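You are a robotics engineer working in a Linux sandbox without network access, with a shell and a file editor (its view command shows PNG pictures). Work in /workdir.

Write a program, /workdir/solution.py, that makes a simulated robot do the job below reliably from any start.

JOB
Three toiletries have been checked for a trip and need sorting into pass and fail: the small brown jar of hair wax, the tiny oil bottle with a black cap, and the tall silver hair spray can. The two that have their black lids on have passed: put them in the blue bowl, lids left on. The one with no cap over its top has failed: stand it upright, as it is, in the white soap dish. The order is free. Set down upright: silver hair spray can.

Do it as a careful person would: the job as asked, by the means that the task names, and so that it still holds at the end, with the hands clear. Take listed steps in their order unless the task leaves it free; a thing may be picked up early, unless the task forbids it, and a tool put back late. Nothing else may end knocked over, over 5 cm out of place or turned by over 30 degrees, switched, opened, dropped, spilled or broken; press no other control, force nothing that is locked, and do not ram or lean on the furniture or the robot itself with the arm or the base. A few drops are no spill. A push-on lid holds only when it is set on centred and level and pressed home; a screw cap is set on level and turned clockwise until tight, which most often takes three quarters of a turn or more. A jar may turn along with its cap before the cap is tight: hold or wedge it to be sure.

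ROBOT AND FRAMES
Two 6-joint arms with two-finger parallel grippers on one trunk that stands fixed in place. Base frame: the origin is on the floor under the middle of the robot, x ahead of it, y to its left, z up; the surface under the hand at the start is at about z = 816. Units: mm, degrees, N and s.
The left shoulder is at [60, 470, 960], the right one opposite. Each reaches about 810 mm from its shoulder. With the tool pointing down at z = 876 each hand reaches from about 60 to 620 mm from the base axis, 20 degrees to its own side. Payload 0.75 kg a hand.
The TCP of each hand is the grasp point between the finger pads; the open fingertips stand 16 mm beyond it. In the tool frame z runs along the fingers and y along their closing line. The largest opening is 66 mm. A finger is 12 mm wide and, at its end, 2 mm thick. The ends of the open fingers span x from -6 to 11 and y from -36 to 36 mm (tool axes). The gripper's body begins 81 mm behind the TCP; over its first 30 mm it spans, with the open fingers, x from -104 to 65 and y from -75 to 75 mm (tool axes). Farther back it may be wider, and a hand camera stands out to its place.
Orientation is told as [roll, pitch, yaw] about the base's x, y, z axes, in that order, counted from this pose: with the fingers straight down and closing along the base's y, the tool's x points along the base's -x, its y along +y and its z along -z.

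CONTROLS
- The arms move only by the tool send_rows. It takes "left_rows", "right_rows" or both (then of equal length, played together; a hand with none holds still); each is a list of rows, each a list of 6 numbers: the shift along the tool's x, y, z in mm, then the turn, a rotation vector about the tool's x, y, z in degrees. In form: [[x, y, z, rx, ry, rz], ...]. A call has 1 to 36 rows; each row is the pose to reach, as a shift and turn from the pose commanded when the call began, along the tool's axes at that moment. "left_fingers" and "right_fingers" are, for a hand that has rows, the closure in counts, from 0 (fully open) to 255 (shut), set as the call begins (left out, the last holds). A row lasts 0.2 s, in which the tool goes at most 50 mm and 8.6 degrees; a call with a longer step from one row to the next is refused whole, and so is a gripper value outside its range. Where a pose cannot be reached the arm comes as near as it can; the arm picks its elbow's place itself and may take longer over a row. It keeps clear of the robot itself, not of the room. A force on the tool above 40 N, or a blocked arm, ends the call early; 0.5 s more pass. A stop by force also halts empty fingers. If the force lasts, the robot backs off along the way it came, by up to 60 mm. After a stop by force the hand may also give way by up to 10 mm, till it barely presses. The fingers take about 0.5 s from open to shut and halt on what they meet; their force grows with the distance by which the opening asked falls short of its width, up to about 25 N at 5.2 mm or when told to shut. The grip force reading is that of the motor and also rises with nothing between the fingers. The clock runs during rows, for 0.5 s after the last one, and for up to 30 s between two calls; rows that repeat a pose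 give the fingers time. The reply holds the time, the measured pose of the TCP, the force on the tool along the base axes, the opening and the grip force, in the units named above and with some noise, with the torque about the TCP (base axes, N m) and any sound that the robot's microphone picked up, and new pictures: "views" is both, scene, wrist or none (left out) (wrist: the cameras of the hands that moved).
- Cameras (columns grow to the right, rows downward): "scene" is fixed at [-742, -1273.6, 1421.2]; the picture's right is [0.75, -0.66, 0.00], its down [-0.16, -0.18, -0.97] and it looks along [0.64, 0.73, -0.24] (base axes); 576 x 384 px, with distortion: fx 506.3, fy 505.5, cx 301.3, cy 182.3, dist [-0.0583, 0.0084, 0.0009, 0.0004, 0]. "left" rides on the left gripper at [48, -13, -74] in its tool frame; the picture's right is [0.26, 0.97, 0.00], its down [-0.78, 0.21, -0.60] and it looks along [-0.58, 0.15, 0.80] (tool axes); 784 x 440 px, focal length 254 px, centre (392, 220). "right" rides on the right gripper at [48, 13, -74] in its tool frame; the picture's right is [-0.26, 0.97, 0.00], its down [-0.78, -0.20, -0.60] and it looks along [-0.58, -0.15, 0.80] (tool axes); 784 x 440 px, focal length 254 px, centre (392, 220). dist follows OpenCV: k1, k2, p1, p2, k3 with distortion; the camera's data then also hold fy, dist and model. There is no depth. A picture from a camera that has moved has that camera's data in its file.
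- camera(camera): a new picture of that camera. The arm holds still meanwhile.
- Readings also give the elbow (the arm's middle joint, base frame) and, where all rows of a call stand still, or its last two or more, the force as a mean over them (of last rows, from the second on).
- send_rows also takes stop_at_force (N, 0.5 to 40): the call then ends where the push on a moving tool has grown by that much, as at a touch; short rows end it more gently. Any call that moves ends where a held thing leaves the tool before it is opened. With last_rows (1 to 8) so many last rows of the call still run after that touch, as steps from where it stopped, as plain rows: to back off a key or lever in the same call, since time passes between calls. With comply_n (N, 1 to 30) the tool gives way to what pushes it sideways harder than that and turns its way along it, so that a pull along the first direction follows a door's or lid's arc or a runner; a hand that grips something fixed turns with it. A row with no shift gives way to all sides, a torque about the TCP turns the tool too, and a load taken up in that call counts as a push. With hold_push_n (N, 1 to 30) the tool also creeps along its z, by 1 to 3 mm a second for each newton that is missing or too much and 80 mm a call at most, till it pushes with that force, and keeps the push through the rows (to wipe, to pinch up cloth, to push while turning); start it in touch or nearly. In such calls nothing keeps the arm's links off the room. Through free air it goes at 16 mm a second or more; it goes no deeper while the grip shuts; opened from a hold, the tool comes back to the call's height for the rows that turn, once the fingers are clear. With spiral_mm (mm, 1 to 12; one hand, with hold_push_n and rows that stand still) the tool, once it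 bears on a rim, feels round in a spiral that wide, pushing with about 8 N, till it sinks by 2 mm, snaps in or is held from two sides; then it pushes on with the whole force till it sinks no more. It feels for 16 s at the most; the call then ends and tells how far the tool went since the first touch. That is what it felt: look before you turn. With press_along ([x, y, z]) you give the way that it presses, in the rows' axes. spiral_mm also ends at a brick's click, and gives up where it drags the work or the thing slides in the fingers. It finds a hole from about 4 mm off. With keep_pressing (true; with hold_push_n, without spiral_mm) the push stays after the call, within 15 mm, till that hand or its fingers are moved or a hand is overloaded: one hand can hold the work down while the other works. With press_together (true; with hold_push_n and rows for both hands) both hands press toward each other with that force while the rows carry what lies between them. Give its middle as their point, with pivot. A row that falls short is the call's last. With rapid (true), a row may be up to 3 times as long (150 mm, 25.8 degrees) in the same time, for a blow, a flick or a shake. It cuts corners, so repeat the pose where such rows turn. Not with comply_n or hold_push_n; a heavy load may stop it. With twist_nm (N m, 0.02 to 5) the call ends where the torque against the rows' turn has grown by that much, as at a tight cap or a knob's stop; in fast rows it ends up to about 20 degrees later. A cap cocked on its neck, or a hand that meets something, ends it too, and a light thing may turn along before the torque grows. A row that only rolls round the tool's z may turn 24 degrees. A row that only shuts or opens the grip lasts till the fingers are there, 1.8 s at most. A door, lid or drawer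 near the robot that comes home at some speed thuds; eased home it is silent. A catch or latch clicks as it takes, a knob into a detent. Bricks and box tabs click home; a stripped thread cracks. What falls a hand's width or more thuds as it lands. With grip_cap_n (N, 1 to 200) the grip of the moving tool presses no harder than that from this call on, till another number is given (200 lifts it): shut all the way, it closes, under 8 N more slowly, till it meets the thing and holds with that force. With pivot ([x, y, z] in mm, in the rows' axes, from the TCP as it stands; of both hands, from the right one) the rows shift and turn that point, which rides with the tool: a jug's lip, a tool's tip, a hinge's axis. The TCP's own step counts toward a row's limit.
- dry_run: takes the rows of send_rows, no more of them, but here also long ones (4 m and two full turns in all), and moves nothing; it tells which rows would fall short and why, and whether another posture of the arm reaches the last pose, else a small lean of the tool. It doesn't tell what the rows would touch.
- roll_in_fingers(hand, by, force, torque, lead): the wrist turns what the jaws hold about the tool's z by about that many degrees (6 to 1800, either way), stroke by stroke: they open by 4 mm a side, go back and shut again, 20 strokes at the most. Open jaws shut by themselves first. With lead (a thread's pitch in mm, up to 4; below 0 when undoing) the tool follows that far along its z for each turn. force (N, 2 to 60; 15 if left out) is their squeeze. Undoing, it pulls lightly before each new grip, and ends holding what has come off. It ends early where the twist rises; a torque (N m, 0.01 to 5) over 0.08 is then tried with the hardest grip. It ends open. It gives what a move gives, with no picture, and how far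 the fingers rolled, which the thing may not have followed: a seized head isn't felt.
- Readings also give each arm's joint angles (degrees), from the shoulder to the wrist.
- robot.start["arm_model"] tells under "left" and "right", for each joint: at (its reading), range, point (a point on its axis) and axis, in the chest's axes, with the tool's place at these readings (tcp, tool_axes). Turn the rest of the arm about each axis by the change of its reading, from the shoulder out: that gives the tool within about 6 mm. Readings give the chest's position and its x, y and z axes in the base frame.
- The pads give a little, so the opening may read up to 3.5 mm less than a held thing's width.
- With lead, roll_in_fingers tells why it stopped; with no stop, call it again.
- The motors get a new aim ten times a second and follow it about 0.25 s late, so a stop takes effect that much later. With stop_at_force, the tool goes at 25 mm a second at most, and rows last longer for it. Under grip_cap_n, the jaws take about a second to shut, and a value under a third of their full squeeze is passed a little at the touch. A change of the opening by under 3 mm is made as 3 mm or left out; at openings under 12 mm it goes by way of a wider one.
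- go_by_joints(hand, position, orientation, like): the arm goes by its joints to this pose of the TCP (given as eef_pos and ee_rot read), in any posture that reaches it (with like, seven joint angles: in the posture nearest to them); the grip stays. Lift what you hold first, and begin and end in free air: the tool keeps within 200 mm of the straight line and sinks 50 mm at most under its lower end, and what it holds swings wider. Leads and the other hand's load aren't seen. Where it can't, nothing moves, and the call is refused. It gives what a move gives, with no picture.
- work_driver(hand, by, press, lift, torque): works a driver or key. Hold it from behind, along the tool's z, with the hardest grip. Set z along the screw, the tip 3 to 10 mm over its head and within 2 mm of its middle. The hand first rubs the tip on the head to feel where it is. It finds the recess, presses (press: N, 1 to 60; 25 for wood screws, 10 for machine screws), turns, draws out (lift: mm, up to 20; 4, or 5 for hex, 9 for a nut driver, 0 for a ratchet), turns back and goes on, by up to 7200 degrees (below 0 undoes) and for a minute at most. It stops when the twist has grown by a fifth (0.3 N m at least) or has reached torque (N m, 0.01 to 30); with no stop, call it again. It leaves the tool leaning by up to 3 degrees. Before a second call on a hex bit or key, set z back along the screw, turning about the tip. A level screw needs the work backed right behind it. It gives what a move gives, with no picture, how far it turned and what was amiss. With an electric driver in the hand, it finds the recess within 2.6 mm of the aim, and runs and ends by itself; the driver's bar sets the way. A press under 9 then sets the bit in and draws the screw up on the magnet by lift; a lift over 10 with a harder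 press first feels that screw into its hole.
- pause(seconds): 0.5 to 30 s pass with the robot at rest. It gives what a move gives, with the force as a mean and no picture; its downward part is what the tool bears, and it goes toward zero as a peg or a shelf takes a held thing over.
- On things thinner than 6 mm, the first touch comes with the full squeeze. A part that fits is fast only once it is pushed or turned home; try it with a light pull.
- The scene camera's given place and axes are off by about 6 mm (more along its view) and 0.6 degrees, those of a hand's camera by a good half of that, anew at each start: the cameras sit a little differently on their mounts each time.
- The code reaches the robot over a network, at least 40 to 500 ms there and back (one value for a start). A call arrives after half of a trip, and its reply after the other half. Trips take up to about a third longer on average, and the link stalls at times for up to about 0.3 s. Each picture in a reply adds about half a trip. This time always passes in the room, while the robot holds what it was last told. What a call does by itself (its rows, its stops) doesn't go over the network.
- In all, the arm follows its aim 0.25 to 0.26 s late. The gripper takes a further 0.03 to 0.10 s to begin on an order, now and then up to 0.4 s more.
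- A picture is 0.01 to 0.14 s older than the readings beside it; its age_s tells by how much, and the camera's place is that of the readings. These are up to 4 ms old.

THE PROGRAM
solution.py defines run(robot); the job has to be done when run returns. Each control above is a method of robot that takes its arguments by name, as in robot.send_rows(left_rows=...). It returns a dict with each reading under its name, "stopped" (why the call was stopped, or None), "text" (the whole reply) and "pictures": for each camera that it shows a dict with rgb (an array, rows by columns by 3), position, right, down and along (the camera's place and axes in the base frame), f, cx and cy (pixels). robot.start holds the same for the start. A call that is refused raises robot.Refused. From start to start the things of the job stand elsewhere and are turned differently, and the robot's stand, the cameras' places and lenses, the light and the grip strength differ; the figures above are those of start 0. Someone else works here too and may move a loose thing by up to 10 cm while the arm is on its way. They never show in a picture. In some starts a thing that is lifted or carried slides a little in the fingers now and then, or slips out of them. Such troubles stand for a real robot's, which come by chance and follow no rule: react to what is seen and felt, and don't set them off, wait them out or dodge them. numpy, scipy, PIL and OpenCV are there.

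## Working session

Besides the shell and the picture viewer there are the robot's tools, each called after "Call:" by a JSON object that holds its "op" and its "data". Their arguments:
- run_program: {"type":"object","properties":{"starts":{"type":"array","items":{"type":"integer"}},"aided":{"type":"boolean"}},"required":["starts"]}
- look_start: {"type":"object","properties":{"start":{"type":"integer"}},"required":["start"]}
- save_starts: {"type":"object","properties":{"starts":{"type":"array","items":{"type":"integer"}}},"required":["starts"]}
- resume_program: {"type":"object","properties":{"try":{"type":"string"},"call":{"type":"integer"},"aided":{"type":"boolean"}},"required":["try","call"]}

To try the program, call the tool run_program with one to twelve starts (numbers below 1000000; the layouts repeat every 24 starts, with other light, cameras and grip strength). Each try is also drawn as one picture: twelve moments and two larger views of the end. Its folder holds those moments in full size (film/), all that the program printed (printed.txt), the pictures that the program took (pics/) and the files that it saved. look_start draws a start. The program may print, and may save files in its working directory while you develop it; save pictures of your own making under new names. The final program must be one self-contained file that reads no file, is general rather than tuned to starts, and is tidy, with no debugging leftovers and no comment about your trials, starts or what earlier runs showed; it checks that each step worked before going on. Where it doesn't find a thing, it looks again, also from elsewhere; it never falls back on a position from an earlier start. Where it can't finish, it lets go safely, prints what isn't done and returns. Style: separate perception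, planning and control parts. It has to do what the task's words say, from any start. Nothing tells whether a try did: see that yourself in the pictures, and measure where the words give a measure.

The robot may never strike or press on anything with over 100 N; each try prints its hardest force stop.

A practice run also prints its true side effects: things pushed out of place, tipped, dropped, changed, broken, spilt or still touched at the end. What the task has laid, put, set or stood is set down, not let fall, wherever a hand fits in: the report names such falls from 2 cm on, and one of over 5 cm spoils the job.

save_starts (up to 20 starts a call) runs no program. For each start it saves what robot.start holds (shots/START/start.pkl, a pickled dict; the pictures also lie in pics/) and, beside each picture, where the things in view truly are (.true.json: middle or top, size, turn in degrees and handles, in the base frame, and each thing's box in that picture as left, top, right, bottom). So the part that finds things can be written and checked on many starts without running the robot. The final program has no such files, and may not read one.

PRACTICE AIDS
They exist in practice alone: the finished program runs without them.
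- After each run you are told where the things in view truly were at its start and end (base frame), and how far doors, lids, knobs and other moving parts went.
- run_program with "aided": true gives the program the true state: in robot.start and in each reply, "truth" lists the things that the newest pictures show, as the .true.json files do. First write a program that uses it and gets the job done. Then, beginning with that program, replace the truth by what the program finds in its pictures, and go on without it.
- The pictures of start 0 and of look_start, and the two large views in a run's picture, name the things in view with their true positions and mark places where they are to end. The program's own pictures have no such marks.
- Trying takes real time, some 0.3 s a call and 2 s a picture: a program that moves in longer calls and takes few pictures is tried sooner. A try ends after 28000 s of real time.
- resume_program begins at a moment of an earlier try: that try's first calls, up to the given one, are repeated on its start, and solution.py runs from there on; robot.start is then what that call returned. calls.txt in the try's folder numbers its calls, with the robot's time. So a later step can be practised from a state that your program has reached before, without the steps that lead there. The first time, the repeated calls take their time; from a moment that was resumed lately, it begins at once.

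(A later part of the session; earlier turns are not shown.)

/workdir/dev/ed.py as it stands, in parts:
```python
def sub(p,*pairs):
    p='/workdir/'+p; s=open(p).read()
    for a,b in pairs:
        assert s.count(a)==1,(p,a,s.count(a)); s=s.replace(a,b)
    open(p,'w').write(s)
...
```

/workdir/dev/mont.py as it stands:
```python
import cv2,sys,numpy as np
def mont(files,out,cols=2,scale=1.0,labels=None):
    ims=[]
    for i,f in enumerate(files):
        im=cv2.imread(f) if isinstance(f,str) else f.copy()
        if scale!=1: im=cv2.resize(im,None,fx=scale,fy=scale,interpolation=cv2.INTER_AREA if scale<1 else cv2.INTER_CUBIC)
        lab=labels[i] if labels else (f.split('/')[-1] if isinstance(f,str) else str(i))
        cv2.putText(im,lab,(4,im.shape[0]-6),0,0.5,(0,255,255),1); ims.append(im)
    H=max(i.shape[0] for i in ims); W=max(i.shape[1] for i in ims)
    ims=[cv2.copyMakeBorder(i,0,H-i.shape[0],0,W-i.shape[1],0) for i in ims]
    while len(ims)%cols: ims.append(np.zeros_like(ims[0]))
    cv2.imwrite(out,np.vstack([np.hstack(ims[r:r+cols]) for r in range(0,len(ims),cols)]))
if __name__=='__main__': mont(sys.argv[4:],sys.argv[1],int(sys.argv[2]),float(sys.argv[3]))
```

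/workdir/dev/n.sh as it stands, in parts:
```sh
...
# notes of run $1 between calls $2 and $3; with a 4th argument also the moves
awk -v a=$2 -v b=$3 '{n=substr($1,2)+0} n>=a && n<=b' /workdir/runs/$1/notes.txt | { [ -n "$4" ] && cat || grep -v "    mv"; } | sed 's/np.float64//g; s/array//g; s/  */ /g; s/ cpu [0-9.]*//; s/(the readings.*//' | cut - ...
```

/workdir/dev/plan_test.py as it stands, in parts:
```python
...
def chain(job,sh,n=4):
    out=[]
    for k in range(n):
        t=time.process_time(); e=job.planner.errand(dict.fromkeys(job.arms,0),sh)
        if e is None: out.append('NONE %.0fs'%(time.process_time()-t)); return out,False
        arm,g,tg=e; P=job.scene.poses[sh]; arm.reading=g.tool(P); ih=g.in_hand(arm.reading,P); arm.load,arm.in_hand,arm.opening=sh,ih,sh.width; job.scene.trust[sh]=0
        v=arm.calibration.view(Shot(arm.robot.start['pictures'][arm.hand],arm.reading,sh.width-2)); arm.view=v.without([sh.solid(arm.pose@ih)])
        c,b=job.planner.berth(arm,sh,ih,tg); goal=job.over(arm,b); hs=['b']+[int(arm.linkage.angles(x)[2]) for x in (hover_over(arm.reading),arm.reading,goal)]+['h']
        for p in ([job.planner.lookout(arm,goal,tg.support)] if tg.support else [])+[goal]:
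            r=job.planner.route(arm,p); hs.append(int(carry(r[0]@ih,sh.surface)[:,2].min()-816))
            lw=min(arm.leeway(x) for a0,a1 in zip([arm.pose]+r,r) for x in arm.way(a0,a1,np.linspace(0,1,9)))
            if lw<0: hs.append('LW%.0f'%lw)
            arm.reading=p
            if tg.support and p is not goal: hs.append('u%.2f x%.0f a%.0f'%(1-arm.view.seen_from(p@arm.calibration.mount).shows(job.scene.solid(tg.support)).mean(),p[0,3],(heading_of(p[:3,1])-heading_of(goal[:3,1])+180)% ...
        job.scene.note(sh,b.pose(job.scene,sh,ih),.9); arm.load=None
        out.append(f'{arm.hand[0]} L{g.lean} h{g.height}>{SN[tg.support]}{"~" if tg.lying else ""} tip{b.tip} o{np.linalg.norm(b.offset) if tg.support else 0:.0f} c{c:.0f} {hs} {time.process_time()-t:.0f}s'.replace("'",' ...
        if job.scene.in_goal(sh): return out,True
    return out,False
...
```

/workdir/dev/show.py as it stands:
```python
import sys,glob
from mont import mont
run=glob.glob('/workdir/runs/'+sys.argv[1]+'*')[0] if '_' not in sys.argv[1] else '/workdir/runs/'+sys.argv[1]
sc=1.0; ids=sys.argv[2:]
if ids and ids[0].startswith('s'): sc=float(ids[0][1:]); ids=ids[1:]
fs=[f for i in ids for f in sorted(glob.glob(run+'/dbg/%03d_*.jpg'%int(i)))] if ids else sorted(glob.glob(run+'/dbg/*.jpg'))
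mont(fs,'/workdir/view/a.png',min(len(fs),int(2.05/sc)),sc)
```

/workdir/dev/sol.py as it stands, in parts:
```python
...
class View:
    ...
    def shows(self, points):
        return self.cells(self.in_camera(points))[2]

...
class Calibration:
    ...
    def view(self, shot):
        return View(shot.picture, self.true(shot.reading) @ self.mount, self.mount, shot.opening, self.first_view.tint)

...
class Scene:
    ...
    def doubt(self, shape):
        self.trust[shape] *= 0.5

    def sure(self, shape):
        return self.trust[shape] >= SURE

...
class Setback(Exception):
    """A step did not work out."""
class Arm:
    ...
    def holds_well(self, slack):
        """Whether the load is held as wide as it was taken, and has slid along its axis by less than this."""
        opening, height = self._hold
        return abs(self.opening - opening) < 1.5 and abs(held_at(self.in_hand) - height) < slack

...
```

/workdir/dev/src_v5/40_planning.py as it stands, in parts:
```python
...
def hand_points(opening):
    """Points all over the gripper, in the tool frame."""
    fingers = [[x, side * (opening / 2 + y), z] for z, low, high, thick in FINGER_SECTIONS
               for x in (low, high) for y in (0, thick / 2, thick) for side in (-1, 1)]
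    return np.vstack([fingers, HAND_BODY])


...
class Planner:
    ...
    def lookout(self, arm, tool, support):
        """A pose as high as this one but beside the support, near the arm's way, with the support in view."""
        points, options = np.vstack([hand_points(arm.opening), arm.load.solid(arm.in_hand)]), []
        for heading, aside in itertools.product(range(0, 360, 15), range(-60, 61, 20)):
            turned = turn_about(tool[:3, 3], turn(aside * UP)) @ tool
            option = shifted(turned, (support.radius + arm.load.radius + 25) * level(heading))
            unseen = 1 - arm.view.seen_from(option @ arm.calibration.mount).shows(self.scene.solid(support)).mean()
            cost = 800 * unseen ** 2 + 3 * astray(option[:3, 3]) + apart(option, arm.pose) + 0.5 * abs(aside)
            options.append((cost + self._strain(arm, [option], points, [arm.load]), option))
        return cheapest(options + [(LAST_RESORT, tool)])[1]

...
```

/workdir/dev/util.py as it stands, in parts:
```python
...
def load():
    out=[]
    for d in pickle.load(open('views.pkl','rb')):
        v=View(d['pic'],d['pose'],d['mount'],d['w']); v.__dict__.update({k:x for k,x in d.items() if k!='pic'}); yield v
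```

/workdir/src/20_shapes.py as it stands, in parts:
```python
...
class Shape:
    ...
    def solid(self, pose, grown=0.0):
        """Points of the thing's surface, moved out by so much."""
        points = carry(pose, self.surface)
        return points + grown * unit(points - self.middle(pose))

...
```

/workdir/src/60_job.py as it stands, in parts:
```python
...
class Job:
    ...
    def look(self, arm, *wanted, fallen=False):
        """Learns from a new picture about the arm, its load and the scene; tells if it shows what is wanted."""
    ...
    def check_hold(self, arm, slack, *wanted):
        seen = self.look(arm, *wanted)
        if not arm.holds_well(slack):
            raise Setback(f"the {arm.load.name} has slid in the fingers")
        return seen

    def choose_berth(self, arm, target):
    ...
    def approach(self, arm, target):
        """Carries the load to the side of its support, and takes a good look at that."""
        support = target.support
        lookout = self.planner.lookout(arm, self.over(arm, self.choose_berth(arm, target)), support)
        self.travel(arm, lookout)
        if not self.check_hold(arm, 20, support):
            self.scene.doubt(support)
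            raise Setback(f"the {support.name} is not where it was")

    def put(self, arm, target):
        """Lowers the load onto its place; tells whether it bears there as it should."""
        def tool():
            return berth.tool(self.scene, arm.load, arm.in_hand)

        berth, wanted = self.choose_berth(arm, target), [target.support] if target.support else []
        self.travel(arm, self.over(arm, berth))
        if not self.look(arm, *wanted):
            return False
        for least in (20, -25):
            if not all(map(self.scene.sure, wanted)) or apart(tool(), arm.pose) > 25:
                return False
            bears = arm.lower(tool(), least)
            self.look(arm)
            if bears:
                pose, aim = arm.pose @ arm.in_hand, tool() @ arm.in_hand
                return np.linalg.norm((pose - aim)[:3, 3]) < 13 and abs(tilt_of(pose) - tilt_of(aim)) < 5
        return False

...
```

Call:
{"op": "run_program", "data": {"starts": [3000,3001,3002,3003,3004,3005,3006,3007,3008,3009,3010,3011]}}

```text
start 3000: the program ran to its end; ended at 282 s after 128 calls; force stops 0; side effects: none; picture: runs/016_start3000/film.png
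truly, at the start (base frame, mm): hair wax tin middle [283.0, -90.0, 850.0], turned -90.0 degrees; small plastic bowl middle [355.0, -263.0, 852.0], turned 40.0 degrees; oil dropper bottle middle [243.0, -10.0, 856.0], turned -90.0 degrees; hair spray can middle [443.0, 9.0, 910.0], turned 107.0 degrees; soap dish top [439.0, 181.0, 826.0], turned -169.0 degrees; spray button middle [443.0, 9.0, 1013.0], slid to -0.0 (shut 0.0, open 3.0); wax tin lid middle [283.0, -90.0, 880.0], turned -90.0 degrees; lid middle [243.0, -10.0, 890.0], turned -90.0 degrees; pumice stone middle [393.0, -80.0, 833.0], turned -90.0 degrees; soap dish middle [439.0, 181.0, 828.0], turned -169.0 degrees
truly, at the end (base frame, mm): hair wax tin middle [365.0, -255.0, 857.0], turned -39.0 degrees; small plastic bowl middle [355.0, -264.0, 852.0], turned 39.0 degrees; oil dropper bottle middle [336.0, -285.0, 864.0], turned -129.0 degrees; hair spray can middle [439.0, 181.0, 919.0], turned 121.0 degrees; soap dish top [439.0, 181.0, 826.0], turned -169.0 degrees; lid middle [340.0, -290.0, 898.0], turned -129.0 degrees; spray button middle [439.0, 181.0, 1022.0], slid to -0.0 (shut 0.0, open 3.0); wax tin lid middle [365.0, -255.0, 887.0], turned -39.0 degrees; soap dish middle [439.0, 181.0, 828.0], turned -169.0 degrees; sponge middle [580.0, 420.0, 832.0]; toothbrush middle [530.0, -600.0, 824.0], turned -95.0 degrees; nail brush middle [580.0, 530.0, 833.0], turned -5.0 degrees
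truly, parts that move: spray button slides from 0 (shut) to 3 (open) mm: -0 at the start, -0 to -0 on the way, -0 at the end; drain stopper slides from 0 (shut) to 11 (open) mm: -0 at the start, -0 to -0 on the way, -0 at the end; soap pump slides from 0 (shut) to 15 (open) mm: -0 at the start, -0 to -0 on the way, -0 at the end; right cupboard door turns from 0 (shut) to 95 (open) degrees: 0 at the start, 0 to 0 on the way, 0 at the end; left cupboard door turns from 0 (shut) to 95 (open) degrees: 0 at the start, 0 to 0 on the way, 0 at the end
Done: the hair wax jar in the blue bowl.
Done: the oil bottle in the blue bowl.
Done: the hair spray can in the soap dish.

start 3001: the program ran to its end; ended at 239 s after 128 calls; force stops 0; side effects: none; picture: runs/016_start3001/film.png
truly, at the start (base frame, mm): hair wax tin middle [330.0, 27.0, 850.0], turned -90.0 degrees; small plastic bowl middle [394.0, -204.0, 852.0], turned -147.0 degrees; oil dropper bottle middle [290.0, 107.0, 856.0], turned -90.0 degrees; hair spray can middle [422.0, 221.0, 910.0], turned 60.0 degrees; soap dish top [334.0, 346.0, 826.0], turned 44.0 degrees; spray button middle [422.0, 221.0, 1013.0], slid to -0.0 (shut 0.0, open 3.0); wax tin lid middle [330.0, 27.0, 880.0], turned -90.0 degrees; soap dish middle [334.0, 346.0, 828.0], turned 44.0 degrees; lid middle [290.0, 107.0, 890.0], turned -90.0 degrees; sponge middle [580.0, 470.0, 832.0]; pumice stone middle [440.0, 37.0, 833.0], turned -90.0 degrees; nail brush middle [580.0, 580.0, 833.0], turned -5.0 degrees; scrubbing brush middle [740.0, 523.0, 858.0], turned -85.0 degrees
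truly, at the end (base frame, mm): hair wax tin middle [401.0, -198.0, 857.0], turned -98.0 degrees; small plastic bowl middle [394.0, -204.0, 852.0], turned -147.0 degrees; oil dropper bottle middle [367.0, -222.0, 868.0], turned -100.0 degrees; hair spray can middle [334.0, 346.0, 919.0], turned 70.0 degrees; soap dish top [334.0, 346.0, 826.0], turned 44.0 degrees; spray button middle [334.0, 346.0, 1022.0], slid to -0.0 (shut 0.0, open 3.0); lid middle [367.0, -222.0, 902.0], turned -100.0 degrees; soap dish middle [334.0, 346.0, 828.0], turned 44.0 degrees; wax tin lid middle [401.0, -198.0, 887.0], turned -98.0 degrees; toothbrush middle [530.0, -550.0, 824.0], turned -95.0 degrees; sponge middle [580.0, 470.0, 832.0]; nail brush middle [580.0, 580.0, 833.0], turned -5.0 degrees
truly, parts that move: spray button slides from 0 (shut) to 3 (open) mm: -0 at the start, -0 to -0 on the way, -0 at the end; soap pump slides from 0 (shut) to 15 (open) mm: -0 at the start, -0 to -0 on the way, -0 at the end; drain stopper slides from 0 (shut) to 11 (open) mm: -0 at the start, -0 to -0 on the way, -0 at the end; left cupboard door turns from 0 (shut) to 95 (open) degrees: 0 at the start, 0 to 0 on the way, 0 at the end; right cupboard door turns from 0 (shut) to 95 (open) degrees: 0 at the start, 0 to 0 on the way, 0 at the end
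Done: the hair wax jar in the blue bowl.
Done: the oil bottle in the blue bowl.
Done: the hair spray can in the soap dish.

start 3002: the program ran to its end; ended at 263 s after 128 calls; force stops 0; side effects: none; picture: runs/016_start3002/film.png
truly, at the start (base frame, mm): hair wax tin middle [330.0, 79.0, 850.0], turned -90.0 degrees; small plastic bowl middle [371.0, -170.0, 852.0], turned 31.0 degrees; oil dropper bottle middle [290.0, 159.0, 856.0], turned -90.0 degrees; hair spray can middle [416.0, 199.0, 910.0], turned 27.0 degrees; soap dish top [375.0, 355.0, 826.0], turned 32.0 degrees; spray button middle [416.0, 199.0, 1013.0], slid to -0.0 (shut 0.0, open 3.0); wax tin lid middle [330.0, 79.0, 880.0], turned -90.0 degrees; lid middle [290.0, 159.0, 890.0], turned -90.0 degrees; pumice stone middle [440.0, 89.0, 833.0], turned -90.0 degrees; soap dish middle [375.0, 355.0, 828.0], turned 32.0 degrees
truly, at the end (base frame, mm): hair wax tin middle [380.0, -160.0, 857.0], turned -91.0 degrees; small plastic bowl middle [370.0, -171.0, 852.0], turned 31.0 degrees; oil dropper bottle middle [351.0, -190.0, 864.0], turned -123.0 degrees; hair spray can middle [375.0, 356.0, 919.0], turned 45.0 degrees; spray button middle [375.0, 356.0, 1022.0], slid to -0.0 (shut 0.0, open 3.0); soap dish middle [375.0, 355.0, 828.0], turned 32.0 degrees; lid middle [352.0, -191.0, 898.0], turned -123.0 degrees; wax tin lid middle [380.0, -160.0, 887.0], turned -91.0 degrees; toothbrush middle [530.0, -500.0, 824.0], turned -95.0 degrees; sponge middle [580.0, 520.0, 832.0]; toothbrush middle [600.0, -490.0, 824.0], turned -86.0 degrees
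truly, parts that move: spray button slides from 0 (shut) to 3 (open) mm: -0 at the start, -0 to -0 on the way, -0 at the end; soap pump slides from 0 (shut) to 15 (open) mm: -0 at the start, -0 to -0 on the way, -0 at the end; right cupboard door turns from 0 (shut) to 95 (open) degrees: 0 at the start, 0 to 0 on the way, 0 at the end; left cupboard door turns from 0 (shut) to 95 (open) degrees: 0 at the start, 0 to 0 on the way, 0 at the end
Done: the hair wax jar in the blue bowl.
Done: the oil bottle in the blue bowl.
Done: the hair spray can in the soap dish.

start 3003: the program ran to its end; ended at 541 s after 259 calls; force stops 0; side effects: none; picture: runs/016_start3003/film.png
truly, at the start (base frame, mm): hair wax tin middle [330.0, 81.0, 850.0], turned -90.0 degrees; small plastic bowl middle [323.0, -80.0, 852.0], turned -73.0 degrees; oil dropper bottle middle [290.0, 161.0, 856.0], turned -90.0 degrees; hair spray can middle [275.0, 314.0, 910.0], turned -120.0 degrees; soap dish top [420.0, 351.0, 826.0], turned -2.0 degrees; spray button middle [275.0, 314.0, 1013.0], slid to -0.0 (shut 0.0, open 3.0); toothbrush middle [530.0, -500.0, 824.0], turned -95.0 degrees; soap dish middle [420.0, 351.0, 828.0], turned -2.0 degrees; toothbrush middle [600.0, -490.0, 824.0], turned -86.0 degrees; lid middle [290.0, 161.0, 890.0], turned -90.0 degrees; sponge middle [580.0, 520.0, 832.0]; wax tin lid middle [330.0, 81.0, 880.0], turned -90.0 degrees; nail brush middle [580.0, 630.0, 833.0], turned -5.0 degrees; comb middle [540.0, -750.0, 818.0], turned -83.0 degrees; tumbler middle [730.0, -420.0, 862.0], turned -90.0 degrees; pumice stone middle [440.0, 91.0, 833.0], turned -90.0 degrees
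truly, at the end (base frame, mm): hair wax tin middle [328.0, -91.0, 857.0], turned -54.0 degrees; small plastic bowl middle [323.0, -80.0, 852.0], turned -73.0 degrees; oil dropper bottle middle [294.0, -67.0, 868.0], turned 164.0 degrees; hair spray can middle [420.0, 350.0, 919.0], turned -101.0 degrees; soap dish top [420.0, 351.0, 826.0], turned -2.0 degrees; spray button middle [420.0, 350.0, 1022.0], slid to -0.0 (shut 0.0, open 3.0); soap dish middle [420.0, 351.0, 828.0], turned -2.0 degrees; toothbrush middle [530.0, -500.0, 824.0], turned -95.0 degrees; wax tin lid middle [328.0, -91.0, 887.0], turned -54.0 degrees; lid middle [295.0, -65.0, 902.0], turned 164.0 degrees; sponge middle [580.0, 520.0, 832.0]
truly, parts that move: spray button slides from 0 (shut) to 3 (open) mm: -0 at the start, -0 to -0 on the way, -0 at the end; soap pump slides from 0 (shut) to 15 (open) mm: -0 at the start, -0 to -0 on the way, -0 at the end; right cupboard door turns from 0 (shut) to 95 (open) degrees: 0 at the start, 0 to 0 on the way, 0 at the end; left cupboard door turns from 0 (shut) to 95 (open) degrees: 0 at the start, 0 to 0 on the way, 0 at the end
Setback: the blue bowl is not where it was.
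Setback: the blue bowl is not where it was.
Setback: the blue bowl is not where it was.
Setback: the blue bowl is not where it was.
Done: the hair wax jar in the blue bowl.
Done: the oil bottle in the blue bowl.
Done: the hair spray can in the soap dish.

start 3004: the program ran to its end; ended at 288 s after 133 calls; force stops 0; side effects: none; picture: runs/016_start3004/film.png
truly, at the start (base frame, mm): hair wax tin middle [380.0, -39.0, 850.0], turned -90.0 degrees; small plastic bowl middle [448.0, -236.0, 852.0], turned -92.0 degrees; oil dropper bottle middle [340.0, 41.0, 856.0], turned -90.0 degrees; hair spray can middle [306.0, 111.0, 910.0], turned -87.0 degrees; soap dish top [378.0, 298.0, 826.0], turned -119.0 degrees; spray button middle [306.0, 111.0, 1013.0], slid to -0.0 (shut 0.0, open 3.0); wax tin lid middle [380.0, -39.0, 880.0], turned -90.0 degrees; lid middle [340.0, 41.0, 890.0], turned -90.0 degrees; soap dish middle [378.0, 298.0, 828.0], turned -119.0 degrees; pumice stone middle [490.0, -29.0, 833.0], turned -90.0 degrees
truly, at the end (base frame, mm): hair wax tin middle [460.0, -228.0, 857.0], turned -105.0 degrees; small plastic bowl middle [447.0, -236.0, 852.0], turned -92.0 degrees; oil dropper bottle middle [425.0, -252.0, 866.0], turned -118.0 degrees; hair spray can middle [379.0, 298.0, 919.0], turned -59.0 degrees; spray button middle [379.0, 298.0, 1022.0], slid to -0.0 (shut 0.0, open 3.0); lid middle [428.0, -252.0, 900.0], turned -118.0 degrees; soap dish middle [378.0, 298.0, 828.0], turned -119.0 degrees; wax tin lid middle [460.0, -228.0, 887.0], turned -105.0 degrees
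truly, parts that move: spray button slides from 0 (shut) to 3 (open) mm: -0 at the start, -0 to -0 on the way, -0 at the end; drain stopper slides from 0 (shut) to 11 (open) mm: -0 at the start, -0 to -0 on the way, -0 at the end; right cupboard door turns from 0 (shut) to 95 (open) degrees: 0 at the start, 0 to 0 on the way, 0 at the end; left cupboard door turns from 0 (shut) to 95 (open) degrees: 0 at the start, 0 to 0 on the way, 0 at the end
Setback: the oil bottle is not where it was left.
Done: the hair wax jar in the blue bowl.
Done: the oil bottle in the blue bowl.
Done: the hair spray can in the soap dish.

start 3005: the program ran to its end; ended at 256 s after 125 calls; force stops 0; side effects: none; picture: runs/016_start3005/film.png
truly, at the start (base frame, mm): hair wax tin middle [380.0, 7.0, 850.0], turned -90.0 degrees; small plastic bowl middle [418.0, -196.0, 852.0], turned -113.0 degrees; oil dropper bottle middle [340.0, 87.0, 856.0], turned -90.0 degrees; hair spray can middle [414.0, 130.0, 910.0], turned 22.0 degrees; soap dish top [428.0, 268.0, 826.0], turned -147.0 degrees; spray button middle [414.0, 130.0, 1013.0], slid to -0.0 (shut 0.0, open 3.0); wax tin lid middle [380.0, 7.0, 880.0], turned -90.0 degrees; lid middle [340.0, 87.0, 890.0], turned -90.0 degrees; soap dish middle [428.0, 268.0, 828.0], turned -147.0 degrees; pumice stone middle [490.0, 17.0, 833.0], turned -90.0 degrees
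truly, at the end (base frame, mm): hair wax tin middle [430.0, -188.0, 857.0], turned -108.0 degrees; small plastic bowl middle [418.0, -196.0, 852.0], turned -113.0 degrees; oil dropper bottle middle [397.0, -213.0, 864.0], turned -123.0 degrees; hair spray can middle [430.0, 268.0, 919.0], turned 38.0 degrees; soap dish top [428.0, 268.0, 826.0], turned -147.0 degrees; spray button middle [430.0, 268.0, 1022.0], slid to -0.0 (shut 0.0, open 3.0); lid middle [397.0, -212.0, 898.0], turned -123.0 degrees; soap dish middle [428.0, 268.0, 828.0], turned -147.0 degrees; wax tin lid middle [430.0, -188.0, 887.0], turned -108.0 degrees; toothbrush middle [580.0, -550.0, 824.0], turned -95.0 degrees
truly, parts that move: spray button slides from 0 (shut) to 3 (open) mm: -0 at the start, -0 to -0 on the way, -0 at the end; left cupboard door turns from 0 (shut) to 95 (open) degrees: 0 at the start, 0 to 0 on the way, 0 at the end; right cupboard door turns from 0 (shut) to 95 (open) degrees: 0 at the start, 0 to 0 on the way, 0 at the end
Done: the hair wax jar in the blue bowl.
Done: the oil bottle in the blue bowl.
Done: the hair spray can in the soap dish.

start 3006: the program ran to its end; ended at 256 s after 131 calls; force stops 0; side effects: none; picture: runs/016_start3006/film.png
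truly, at the start (base frame, mm): hair wax tin middle [330.0, 42.0, 850.0], turned -90.0 degrees; small plastic bowl middle [310.0, -148.0, 852.0], turned 79.0 degrees; oil dropper bottle middle [290.0, 122.0, 856.0], turned -90.0 degrees; hair spray can middle [472.0, 232.0, 910.0], turned -82.0 degrees; soap dish top [455.0, 365.0, 826.0], turned 86.0 degrees; spray button middle [472.0, 232.0, 1013.0], slid to -0.0 (shut 0.0, open 3.0); wax tin lid middle [330.0, 42.0, 880.0], turned -90.0 degrees; lid middle [290.0, 122.0, 890.0], turned -90.0 degrees; soap dish middle [455.0, 365.0, 828.0], turned 86.0 degrees; pumice stone middle [440.0, 52.0, 833.0], turned -90.0 degrees; sponge middle [580.0, 520.0, 832.0]; nail brush middle [580.0, 630.0, 833.0], turned -5.0 degrees
truly, at the end (base frame, mm): hair wax tin middle [316.0, -140.0, 857.0], turned -100.0 degrees; small plastic bowl middle [306.0, -152.0, 852.0], turned 78.0 degrees; oil dropper bottle middle [290.0, -173.0, 863.0], turned -108.0 degrees; hair spray can middle [457.0, 365.0, 919.0], turned -69.0 degrees; soap dish top [455.0, 365.0, 826.0], turned 86.0 degrees; spray button middle [457.0, 365.0, 1022.0], slid to -0.0 (shut 0.0, open 3.0); lid middle [290.0, -173.0, 898.0], turned -108.0 degrees; soap dish middle [455.0, 365.0, 828.0], turned 86.0 degrees; wax tin lid middle [316.0, -140.0, 887.0], turned -100.0 degrees; toothbrush middle [530.0, -500.0, 824.0], turned -95.0 degrees; sponge middle [580.0, 520.0, 832.0]; toothbrush middle [600.0, -490.0, 824.0], turned -86.0 degrees
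truly, parts that move: spray button slides from 0 (shut) to 3 (open) mm: -0 at the start, -0 to -0 on the way, -0 at the end; soap pump slides from 0 (shut) to 15 (open) mm: -0 at the start, -0 to -0 on the way, -0 at the end; drain stopper slides from 0 (shut) to 11 (open) mm: -0 at the start, -0 to -0 on the way, -0 at the end; right cupboard door turns from 0 (shut) to 95 (open) degrees: 0 at the start, 0 to 0 on the way, 0 at the end; left cupboard door turns from 0 (shut) to 95 (open) degrees: 0 at the start, 0 to 0 on the way, 0 at the end
Done: the hair wax jar in the blue bowl.
Done: the oil bottle in the blue bowl.
Done: the hair spray can in the soap dish.

start 3007: the program ran to its end; ended at 247 s after 130 calls; force stops 0; side effects: none; picture: runs/016_start3007/film.png
truly, at the start (base frame, mm): hair wax tin middle [330.0, 31.0, 850.0], turned -90.0 degrees; small plastic bowl middle [343.0, -119.0, 852.0], turned 167.0 degrees; oil dropper bottle middle [290.0, 111.0, 856.0], turned -90.0 degrees; hair spray can middle [358.0, 153.0, 910.0], turned -124.0 degrees; soap dish top [351.0, 385.0, 826.0], turned -71.0 degrees; spray button middle [358.0, 153.0, 1013.0], slid to -0.0 (shut 0.0, open 3.0); toothbrush middle [530.0, -500.0, 824.0], turned -95.0 degrees; soap dish middle [351.0, 385.0, 828.0], turned -71.0 degrees; lid middle [290.0, 111.0, 890.0], turned -90.0 degrees; toothbrush middle [600.0, -490.0, 824.0], turned -86.0 degrees; wax tin lid middle [330.0, 31.0, 880.0], turned -90.0 degrees; pumice stone middle [440.0, 41.0, 833.0], turned -90.0 degrees; sponge middle [580.0, 520.0, 832.0]; comb middle [540.0, -750.0, 818.0], turned -83.0 degrees; tumbler middle [730.0, -420.0, 862.0], turned -90.0 degrees;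 bar of soap middle [650.0, -710.0, 831.0], turned -102.0 degrees
truly, at the end (base frame, mm): hair wax tin middle [354.0, -114.0, 857.0], turned -101.0 degrees; small plastic bowl middle [344.0, -125.0, 852.0], turned 166.0 degrees; oil dropper bottle middle [331.0, -148.0, 864.0], turned -117.0 degrees; hair spray can middle [350.0, 385.0, 919.0], turned -94.0 degrees; soap dish top [351.0, 385.0, 826.0], turned -71.0 degrees; spray button middle [350.0, 385.0, 1022.0], slid to -0.0 (shut 0.0, open 3.0); soap dish middle [351.0, 385.0, 828.0], turned -71.0 degrees; lid middle [331.0, -148.0, 898.0], turned -117.0 degrees; sponge middle [580.0, 520.0, 832.0]; wax tin lid middle [354.0, -114.0, 887.0], turned -101.0 degrees; toothbrush middle [530.0, -500.0, 824.0], turned -95.0 degrees; nail brush middle [580.0, 630.0, 833.0], turned -5.0 degrees; toothbrush middle [600.0, -490.0, 824.0], turned -86.0 degrees
truly, parts that move: spray button slides from 0 (shut) to 3 (open) mm: -0 at the start, -0 to -0 on the way, -0 at the end; soap pump slides from 0 (shut) to 15 (open) mm: -0 at the start, -0 to -0 on the way, -0 at the end; right cupboard door turns from 0 (shut) to 95 (open) degrees: 0 at the start, 0 to 0 on the way, 0 at the end; left cupboard door turns from 0 (shut) to 95 (open) degrees: 0 at the start, 0 to 0 on the way, 0 at the end
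Done: the hair wax jar in the blue bowl.
Done: the oil bottle in the blue bowl.
Done: the hair spray can in the soap dish.

start 3008: the program ran to its end; ended at 245 s after 125 calls; force stops 0; side effects: none; picture: runs/016_start3008/film.png
truly, at the start (base frame, mm): hair wax tin middle [366.0, -40.0, 850.0], turned -90.0 degrees; small plastic bowl middle [351.0, -207.0, 852.0], turned 113.0 degrees; oil dropper bottle middle [326.0, 40.0, 856.0], turned -90.0 degrees; hair spray can middle [446.0, 73.0, 910.0], turned 98.0 degrees; soap dish top [310.0, 268.0, 826.0], turned -130.0 degrees; spray button middle [446.0, 73.0, 1013.0], slid to -0.0 (shut 0.0, open 3.0); wax tin lid middle [366.0, -40.0, 880.0], turned -90.0 degrees; lid middle [326.0, 40.0, 890.0], turned -90.0 degrees; soap dish middle [310.0, 268.0, 828.0], turned -130.0 degrees; pumice stone middle [476.0, -30.0, 833.0], turned -90.0 degrees
truly, at the end (base frame, mm): hair wax tin middle [363.0, -196.0, 857.0], turned -86.0 degrees; small plastic bowl middle [352.0, -206.0, 852.0], turned 113.0 degrees; oil dropper bottle middle [332.0, -225.0, 864.0], turned -109.0 degrees; hair spray can middle [310.0, 268.0, 919.0], turned 104.0 degrees; spray button middle [310.0, 268.0, 1022.0], slid to -0.0 (shut 0.0, open 3.0); lid middle [332.0, -225.0, 899.0], turned -109.0 degrees; wax tin lid middle [363.0, -196.0, 887.0], turned -86.0 degrees; soap dish middle [310.0, 268.0, 828.0], turned -130.0 degrees; toothbrush middle [530.0, -550.0, 824.0], turned -95.0 degrees; sponge middle [580.0, 470.0, 832.0]; nail brush middle [580.0, 580.0, 833.0], turned -5.0 degrees; toothbrush middle [600.0, -540.0, 824.0], turned -86.0 degrees
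truly, parts that move: spray button slides from 0 (shut) to 3 (open) mm: -0 at the start, -0 to -0 on the way, -0 at the end; soap pump slides from 0 (shut) to 15 (open) mm: -0 at the start, -0 to -0 on the way, -0 at the end; drain stopper slides from 0 (shut) to 11 (open) mm: -0 at the start, -0 to -0 on the way, -0 at the end; right cupboard door turns from 0 (shut) to 95 (open) degrees: 0 at the start, 0 to 0 on the way, 0 at the end; left cupboard door turns from 0 (shut) to 95 (open) degrees: 0 at the start, 0 to 0 on the way, 0 at the end
Done: the hair wax jar in the blue bowl.
Done: the oil bottle in the blue bowl.
Done: the hair spray can in the soap dish.

start 3009: the program ran to its end; ended at 275 s after 128 calls; force stops 0; side effects: none; picture: runs/016_start3009/film.png
truly, at the start (base frame, mm): hair wax tin middle [330.0, 19.0, 850.0], turned -90.0 degrees; small plastic bowl middle [384.0, -181.0, 852.0], turned -89.0 degrees; oil dropper bottle middle [290.0, 99.0, 856.0], turned -90.0 degrees; hair spray can middle [375.0, 219.0, 910.0], turned 102.0 degrees; soap dish top [370.0, 352.0, 826.0], turned -60.0 degrees; spray button middle [375.0, 219.0, 1013.0], slid to -0.0 (shut 0.0, open 3.0); wax tin lid middle [330.0, 19.0, 880.0], turned -90.0 degrees; lid middle [290.0, 99.0, 890.0], turned -90.0 degrees; soap dish middle [370.0, 352.0, 828.0], turned -60.0 degrees; pumice stone middle [440.0, 29.0, 833.0], turned -90.0 degrees; sponge middle [580.0, 470.0, 832.0]
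truly, at the end (base frame, mm): hair wax tin middle [397.0, -170.0, 857.0], turned -108.0 degrees; small plastic bowl middle [386.0, -180.0, 852.0], turned -90.0 degrees; oil dropper bottle middle [365.0, -196.0, 864.0], turned -118.0 degrees; hair spray can middle [369.0, 353.0, 919.0], turned 119.0 degrees; soap dish top [370.0, 352.0, 826.0], turned -60.0 degrees; spray button middle [369.0, 353.0, 1022.0], slid to -0.0 (shut 0.0, open 3.0); soap dish middle [370.0, 352.0, 828.0], turned -60.0 degrees; lid middle [365.0, -196.0, 898.0], turned -118.0 degrees; wax tin lid middle [397.0, -170.0, 887.0], turned -108.0 degrees; toothbrush middle [530.0, -550.0, 824.0], turned -95.0 degrees; sponge middle [580.0, 470.0, 832.0]; nail brush middle [580.0, 580.0, 833.0], turned -5.0 degrees
truly, parts that move: spray button slides from 0 (shut) to 3 (open) mm: -0 at the start, -0 to -0 on the way, -0 at the end; drain stopper slides from 0 (shut) to 11 (open) mm: -0 at the start, -0 to -0 on the way, -0 at the end
Done: the hair wax jar in the blue bowl.
Done: the oil bottle in the blue bowl.
Done: the hair spray can in the soap dish.

start 3010: the program ran to its end; ended at 287 s after 129 calls; force stops 0; side effects: none; picture: runs/016_start3010/film.png
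truly, at the start (base frame, mm): hair wax tin middle [330.0, -3.0, 850.0], turned -90.0 degrees; small plastic bowl middle [327.0, -221.0, 852.0], turned -80.0 degrees; oil dropper bottle middle [290.0, 77.0, 856.0], turned -90.0 degrees; hair spray can middle [408.0, 130.0, 910.0], turned 63.0 degrees; soap dish top [416.0, 277.0, 826.0], turned 147.0 degrees; spray button middle [408.0, 130.0, 1013.0], slid to -0.0 (shut 0.0, open 3.0); wax tin lid middle [330.0, -3.0, 880.0], turned -90.0 degrees; lid middle [290.0, 77.0, 890.0], turned -90.0 degrees; pumice stone middle [440.0, 7.0, 833.0], turned -90.0 degrees; soap dish middle [416.0, 277.0, 828.0], turned 147.0 degrees
truly, at the end (base frame, mm): hair wax tin middle [337.0, -209.0, 857.0], turned -106.0 degrees; small plastic bowl middle [327.0, -220.0, 852.0], turned -80.0 degrees; oil dropper bottle middle [310.0, -240.0, 864.0], turned -120.0 degrees; hair spray can middle [417.0, 277.0, 919.0], turned 79.0 degrees; soap dish top [416.0, 277.0, 826.0], turned 147.0 degrees; spray button middle [417.0, 277.0, 1022.0], slid to -0.0 (shut 0.0, open 3.0); lid middle [309.0, -239.0, 898.0], turned -120.0 degrees; wax tin lid middle [337.0, -209.0, 887.0], turned -106.0 degrees; soap dish middle [416.0, 277.0, 828.0], turned 147.0 degrees; toothbrush middle [530.0, -550.0, 824.0], turned -95.0 degrees; sponge middle [580.0, 470.0, 832.0]; nail brush middle [580.0, 580.0, 833.0], turned -5.0 degrees; toothbrush middle [600.0, -540.0, 824.0], turned -86.0 degrees
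truly, parts that move: spray button slides from 0 (shut) to 3 (open) mm: -0 at the start, -0 to -0 on the way, -0 at the end; soap pump slides from 0 (shut) to 15 (open) mm: -0 at the start, -0 to -0 on the way, -0 at the end; right cupboard door turns from 0 (shut) to 95 (open) degrees: 0 at the start, 0 to 0 on the way, 0 at the end; left cupboard door turns from 0 (shut) to 95 (open) degrees: 0 at the start, 0 to 0 on the way, 0 at the end
Done: the hair wax jar in the blue bowl.
Done: the oil bottle in the blue bowl.
Done: the hair spray can in the soap dish.

start 3011: the program ran to its end; ended at 247 s after 133 calls; force stops 0; side effects: none; picture: runs/016_start3011/film.png
truly, at the start (base frame, mm): hair wax tin middle [330.0, 20.0, 850.0], turned -90.0 degrees; small plastic bowl middle [366.0, -162.0, 852.0], turned 56.0 degrees; oil dropper bottle middle [290.0, 100.0, 856.0], turned -90.0 degrees; hair spray can middle [278.0, 163.0, 910.0], turned -57.0 degrees; soap dish top [368.0, 361.0, 826.0], turned 21.0 degrees; spray button middle [278.0, 163.0, 1013.0], slid to -0.0 (shut 0.0, open 3.0); wax tin lid middle [330.0, 20.0, 880.0], turned -90.0 degrees; lid middle [290.0, 100.0, 890.0], turned -90.0 degrees; soap dish middle [368.0, 361.0, 828.0], turned 21.0 degrees; pumice stone middle [440.0, 30.0, 833.0], turned -90.0 degrees; sponge middle [580.0, 470.0, 832.0]; nail brush middle [580.0, 580.0, 833.0], turned -5.0 degrees; soap pump middle [832.0, 274.0, 959.0], slid to -0.0 (shut 0.0, open 15.0)
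truly, at the end (base frame, mm): hair wax tin middle [376.0, -153.0, 857.0], turned -106.0 degrees; small plastic bowl middle [365.0, -163.0, 852.0], turned 55.0 degrees; oil dropper bottle middle [346.0, -183.0, 864.0], turned -118.0 degrees; hair spray can middle [367.0, 361.0, 919.0], turned -27.0 degrees; soap dish top [368.0, 361.0, 826.0], turned 21.0 degrees; spray button middle [367.0, 361.0, 1022.0], slid to -0.0 (shut 0.0, open 3.0); soap dish middle [368.0, 361.0, 828.0], turned 21.0 degrees; lid middle [347.0, -182.0, 899.0], turned -118.0 degrees; wax tin lid middle [376.0, -153.0, 887.0], turned -106.0 degrees; toothbrush middle [530.0, -550.0, 824.0], turned -95.0 degrees; sponge middle [580.0, 470.0, 832.0]; toothbrush middle [600.0, -540.0, 824.0], turned -86.0 degrees; nail brush middle [580.0, 580.0, 833.0], turned -5.0 degrees
truly, parts that move: spray button slides from 0 (shut) to 3 (open) mm: -0 at the start, -0 to -0 on the way, -0 at the end; soap pump slides from 0 (shut) to 15 (open) mm: -0 at the start, -0 to -0 on the way, -0 at the end; right cupboard door turns from 0 (shut) to 95 (open) degrees: 0 at the start, 0 to 0 on the way, 0 at the end; left cupboard door turns from 0 (shut) to 95 (open) degrees: 0 at the start, 0 to 0 on the way, 0 at the end
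Done: the hair wax jar in the blue bowl.
Done: the oil bottle in the blue bowl.
Done: the hair spray can in the soap dish.
```

```bash
cd /workdir; grep -B3 "SETBACK" runs/016_start3003/notes.txt | grep -v "berth" | sed 's/np.float64//g; s/array//g; s/  */ /g' | cut -c1-170 | head -24; grep -B2 -A6 "SETBACK" runs/016_start3004/notes.txt | grep -v "  mv" | sed 's/  */ /g'| cut -c1-170; ids=$(grep "SETBACK" runs/016_start3003/notes.txt | awk '{print substr($1,2)}' | uniq | head -4); cd dev; python3 show.py 016_start3003 $ids
```

```text
[83 181s] mv l go [314 76 937] miss [-2.2 1. -2.9] dz 3.3 w 30.8 Fz -10.0
[84 182s] look ['bowl'] bowl? [330 -80 814] t0 1.00; held [ 3.9 -0.1 -1.8] tilt 0.6 cpu 0.4
[84 182s] SETBACK the blue bowl is not where it was
--
[120 253s] mv l go [313 78 936] miss [-3.1 0.9 -2.1] dz 2.7 w 30.4 Fz -10.0
[121 254s] look ['bowl'] bowl? [329 -80 814] t0 1.00; held [ 1.9 -0.1 -1.3] tilt 1.1 cpu 0.4
[121 254s] SETBACK the blue bowl is not where it was
--
[155 325s] mv l go [313 77 937] miss [-1. -0.3 -2.3] dz 2.5 w 30.4 Fz -9.3
[156 326s] look ['bowl'] bowl? [329 -80 814] t0 1.00; held [ 2.6 -0.1 0.8] tilt 1.2 cpu 0.4
[156 326s] SETBACK the blue bowl is not where it was
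--
[190 400s] mv l go [313 77 938] miss [-0.9 0.4 -0.6] dz 0.7 w 30.0 Fz -10.9
[191 401s] look ['bowl'] bowl? [329 -80 814] t0 1.00; held [ 2.6 -0.1 0.9] tilt 1.0 cpu 0.4
[191 401s] SETBACK the blue bowl is not where it was
[119 249s] look ['bot', 'bowl'] bowl [ 444 -244 819] t0 1.00; bot? [ 416 -259 832] t1 0.28; bot~[ 425 -258] 0.53 cpu 5.5
[119 249s] SETBACK the oil bottle is not where it was left
[119 249s] RECOVER
[119 249s] FIND bot
[121 258s] look ['bot'] bot [ 433 -250 836] t19 0.57 cpu 5.1
[121 258s] INSPECT jar
```

View /workdir/view/a.png

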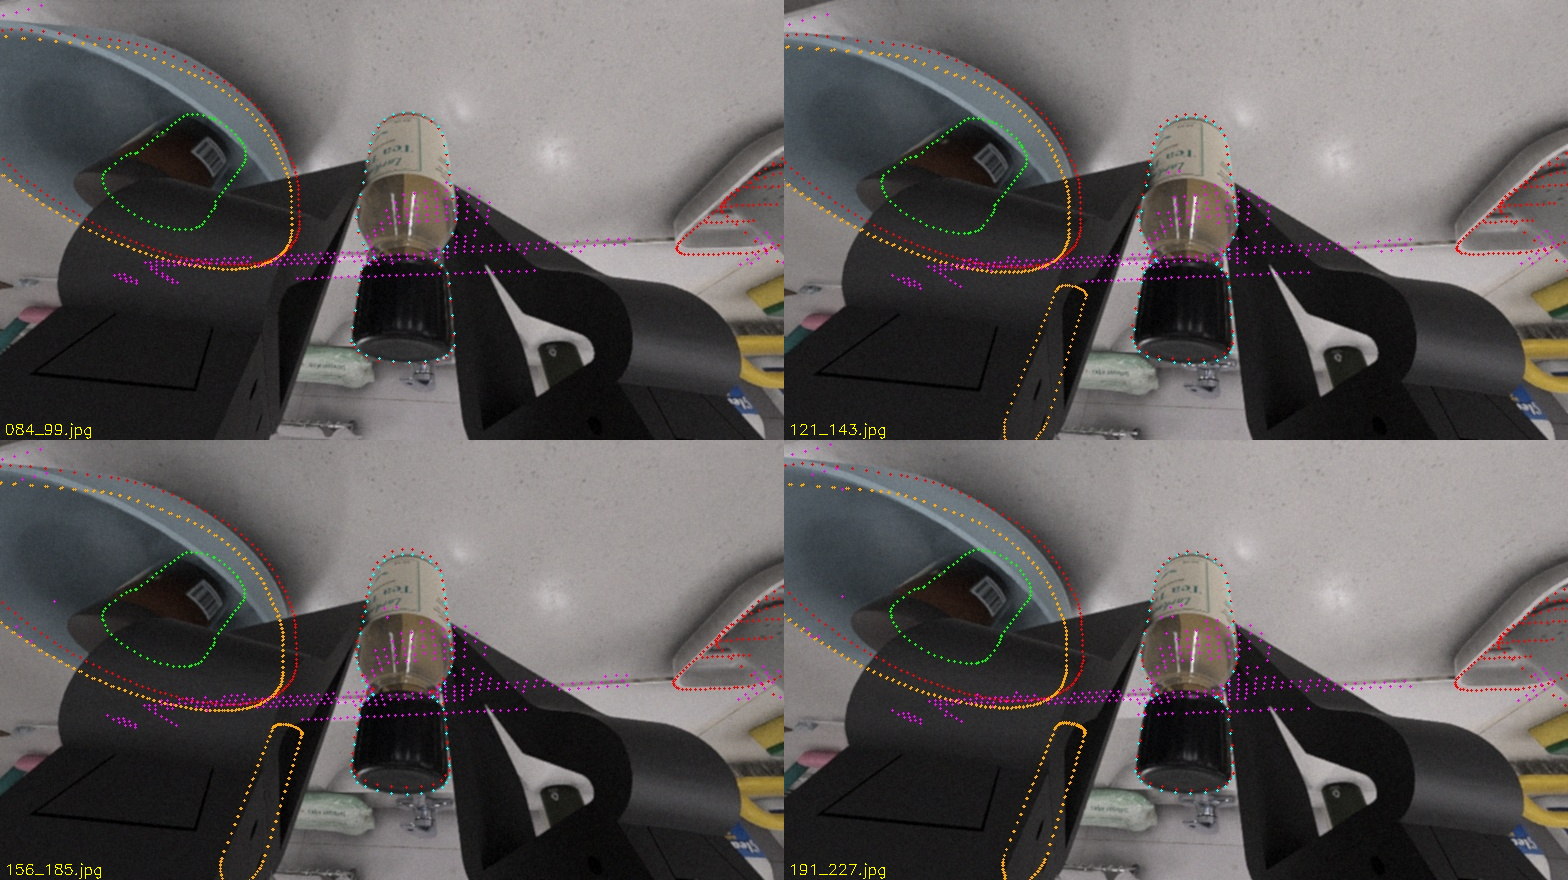

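```bash
cd /workdir; python3 - <<'E'
import sys; sys.path.insert(0,'dev')
from ed import *
sub('src/40_planning.py',
("""near the arm's way, with the support in view.\"\"\"
        points, options = np.vstack([hand_points(arm.opening), arm.load.solid(arm.in_hand)]), []
""","""near the arm's way, with the support's rim in view.\"\"\"
        points, options = np.vstack([hand_points(arm.opening), arm.load.solid(arm.in_hand)]), []
        rim = self.scene.solid(support)[support.surface[:, 2] == support.height]
"""),(".shows(self.scene.solid(support)).mean()",".shows(rim).mean()"))
sub('src/60_job.py',
("""        if not self.check_hold(arm, 20, support):
            self.scene.doubt(support)
            raise""","""        self.check_hold(arm, 20, support)
        if not self.scene.sure(support):
            raise"""),
("""        seen = self.look(arm, *wanted)
        if not arm.holds_well(slack):
            raise Setback(f"the {arm.load.name} has slid in the fingers")
        return seen
""","""        self.look(arm, *wanted)
        if not arm.holds_well(slack):
            raise Setback(f"the {arm.load.name} has slid in the fingers")
"""),
("""        if not self.look(arm, *wanted):
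            return False
        for least""","""        if not self.look(arm, *wanted):
            self.scene.doubt(target.support)
            return False
        for least"""))
sub('dev/plan_test.py',("shows(job.scene.solid(tg.support)).mean()","shows(job.scene.solid(tg.support)[tg.support.surface[:,2]==tg.support.height]).mean()"))
E
python3 dev/build.py; (bash /tmp/p.sh 0 1 2 3 4 5 6 7 > /tmp/a.txt & bash /tmp/p.sh 8 12 14 16 18 19 20 22 > /tmp/b.txt; wait); cat /tmp/a.txt /tmp/b.txt | sed 's/tip[0-9]* o[0-9]* c[0-9]*//g; s/ h[0-9]*>[a-z]*//g'; cd dev; python3 show.py 016_start3004 119 121
```

```text
0 can: l L24  [ 14, u0.04 x411 a40, 38] 0s ; jar: r L12  [ 51, u0.42 x333 a-40, 88] 1s ; bot: r L6  [ 80, u0.50 x328 a20, 94] 6s
1 can: l L12  [ 14, u0.00 x394 a60, 39] 0s ; jar: r L12  [ 36, u0.50 x310 a20, 88] 1s ; bot: r L24  [ 87, u0.42 x400 a-60, 94] 8s
2 can: l L12  [ 14, u0.00 x407 a40, 38] 0s ; jar: r L18  [ 17, u0.50 x347 a-20, 88] 1s ; bot: r L30  [ 60, u0.42 x316 a-40, 91] 12s
3 can: l L12  [ 14, u0.04 x310 a-60, 39] 0s ; jar: r L18  [ 17, u0.58 x297 a-20, 88] 1s ; bot: r L30  [ 84, u0.50 x297 a-40, 94] 15s
4 can: l L12  [ 15, u0.00 x322 a0, 39] 1s ; jar: r L12  [ 18, u0.42 x394 a-20, 88] 1s ; bot: r L18  [ 38, u0.42 x387 a-20, 91] 6s
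5 can: l L12  [ 15, u0.00 x400 a20, 39] 0s ; jar: r L18  [ 27, u0.50 x363 a0, 88] 1s ; bot: r L24  [ 39, u0.42 x329 a20, 91] 7s
6 can: l L12  [ 15, u0.00 x427 a0, 38] 0s ; jar: r L18  [ 18, u0.50 x320 a-40, 88] 1s ; bot: r L24  [ 87, u0.42 x289 a-60, 94] 10s
7 can: l L12  [ 14, u0.00 x323 a0, 39] 0s ; jar: r L12  [ 24, u0.50 x318 a-60, 88] 1s ; bot: r L24  [ 81, u0.42 x290 a-40, 94] 9s
8 can: l L18  [ 15, u0.04 x342 a60, 39] 0s ; jar: r L12  [ 15, u0.42 x363 a-60, 88] 1s ; bot: r L18  [ 83, u0.50 x326 a0, 94] 7s
12 can: l L12  [ 15, u0.12 x389 a60, 39] 0s ; jar: r L12  [ 17, u0.50 x329 a-20, 88] 1s ; bot: r L18  [ 27, u0.50 x325 a-20, 91] 7s
14 can: l L12  [ 15, u0.00 x415 a20, 39] 0s ; jar: r L12  [ 18, u0.50 x318 a-20, 88] 1s ; bot: r L24  [ 78, u0.42 x289 a-40, 94] 10s
16 can: l L12  [ 15, u0.00 x318 a60, 39] 0s ; jar: r L12  [ 23, u0.50 x293 a0, 88] 1s ; bot: r L12  [ 57, u0.42 x292 a-20, 91] 7s
18 can: l L12  [ 15, u0.00 x340 a60, 39] 0s ; jar: r L12  [ 18, u0.50 x288 a-20, 88] 1s ; bot: r L18  [ 86, u0.50 x289 a0, 94] 8s
19 jar: r L12  [ 14, u0.50 x375 a-60, 88] 1s ; bot: r L18  [ 57, u0.50 x304 a-20, 91] 7s ; can: l L12  [ 14, u0.00 x394 a-40, 39] 0s
20 can: l L12  [ 15, u0.00 x340 a60, 39] 0s ; jar: r L12  [ 50, u0.50 x341 a0, 88] 1s ; bot: r L6  [ 47, u0.42 x304 a-20, 91] 6s
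22 can: l L12  [ 15, u0.00 x385 a20, 39] 0s ; jar: r L12  [ 18, u0.50 x316 a-20, 88] 1s ; bot: r L12  [ 84, u0.42 x314 a-40, 94] 7s
```

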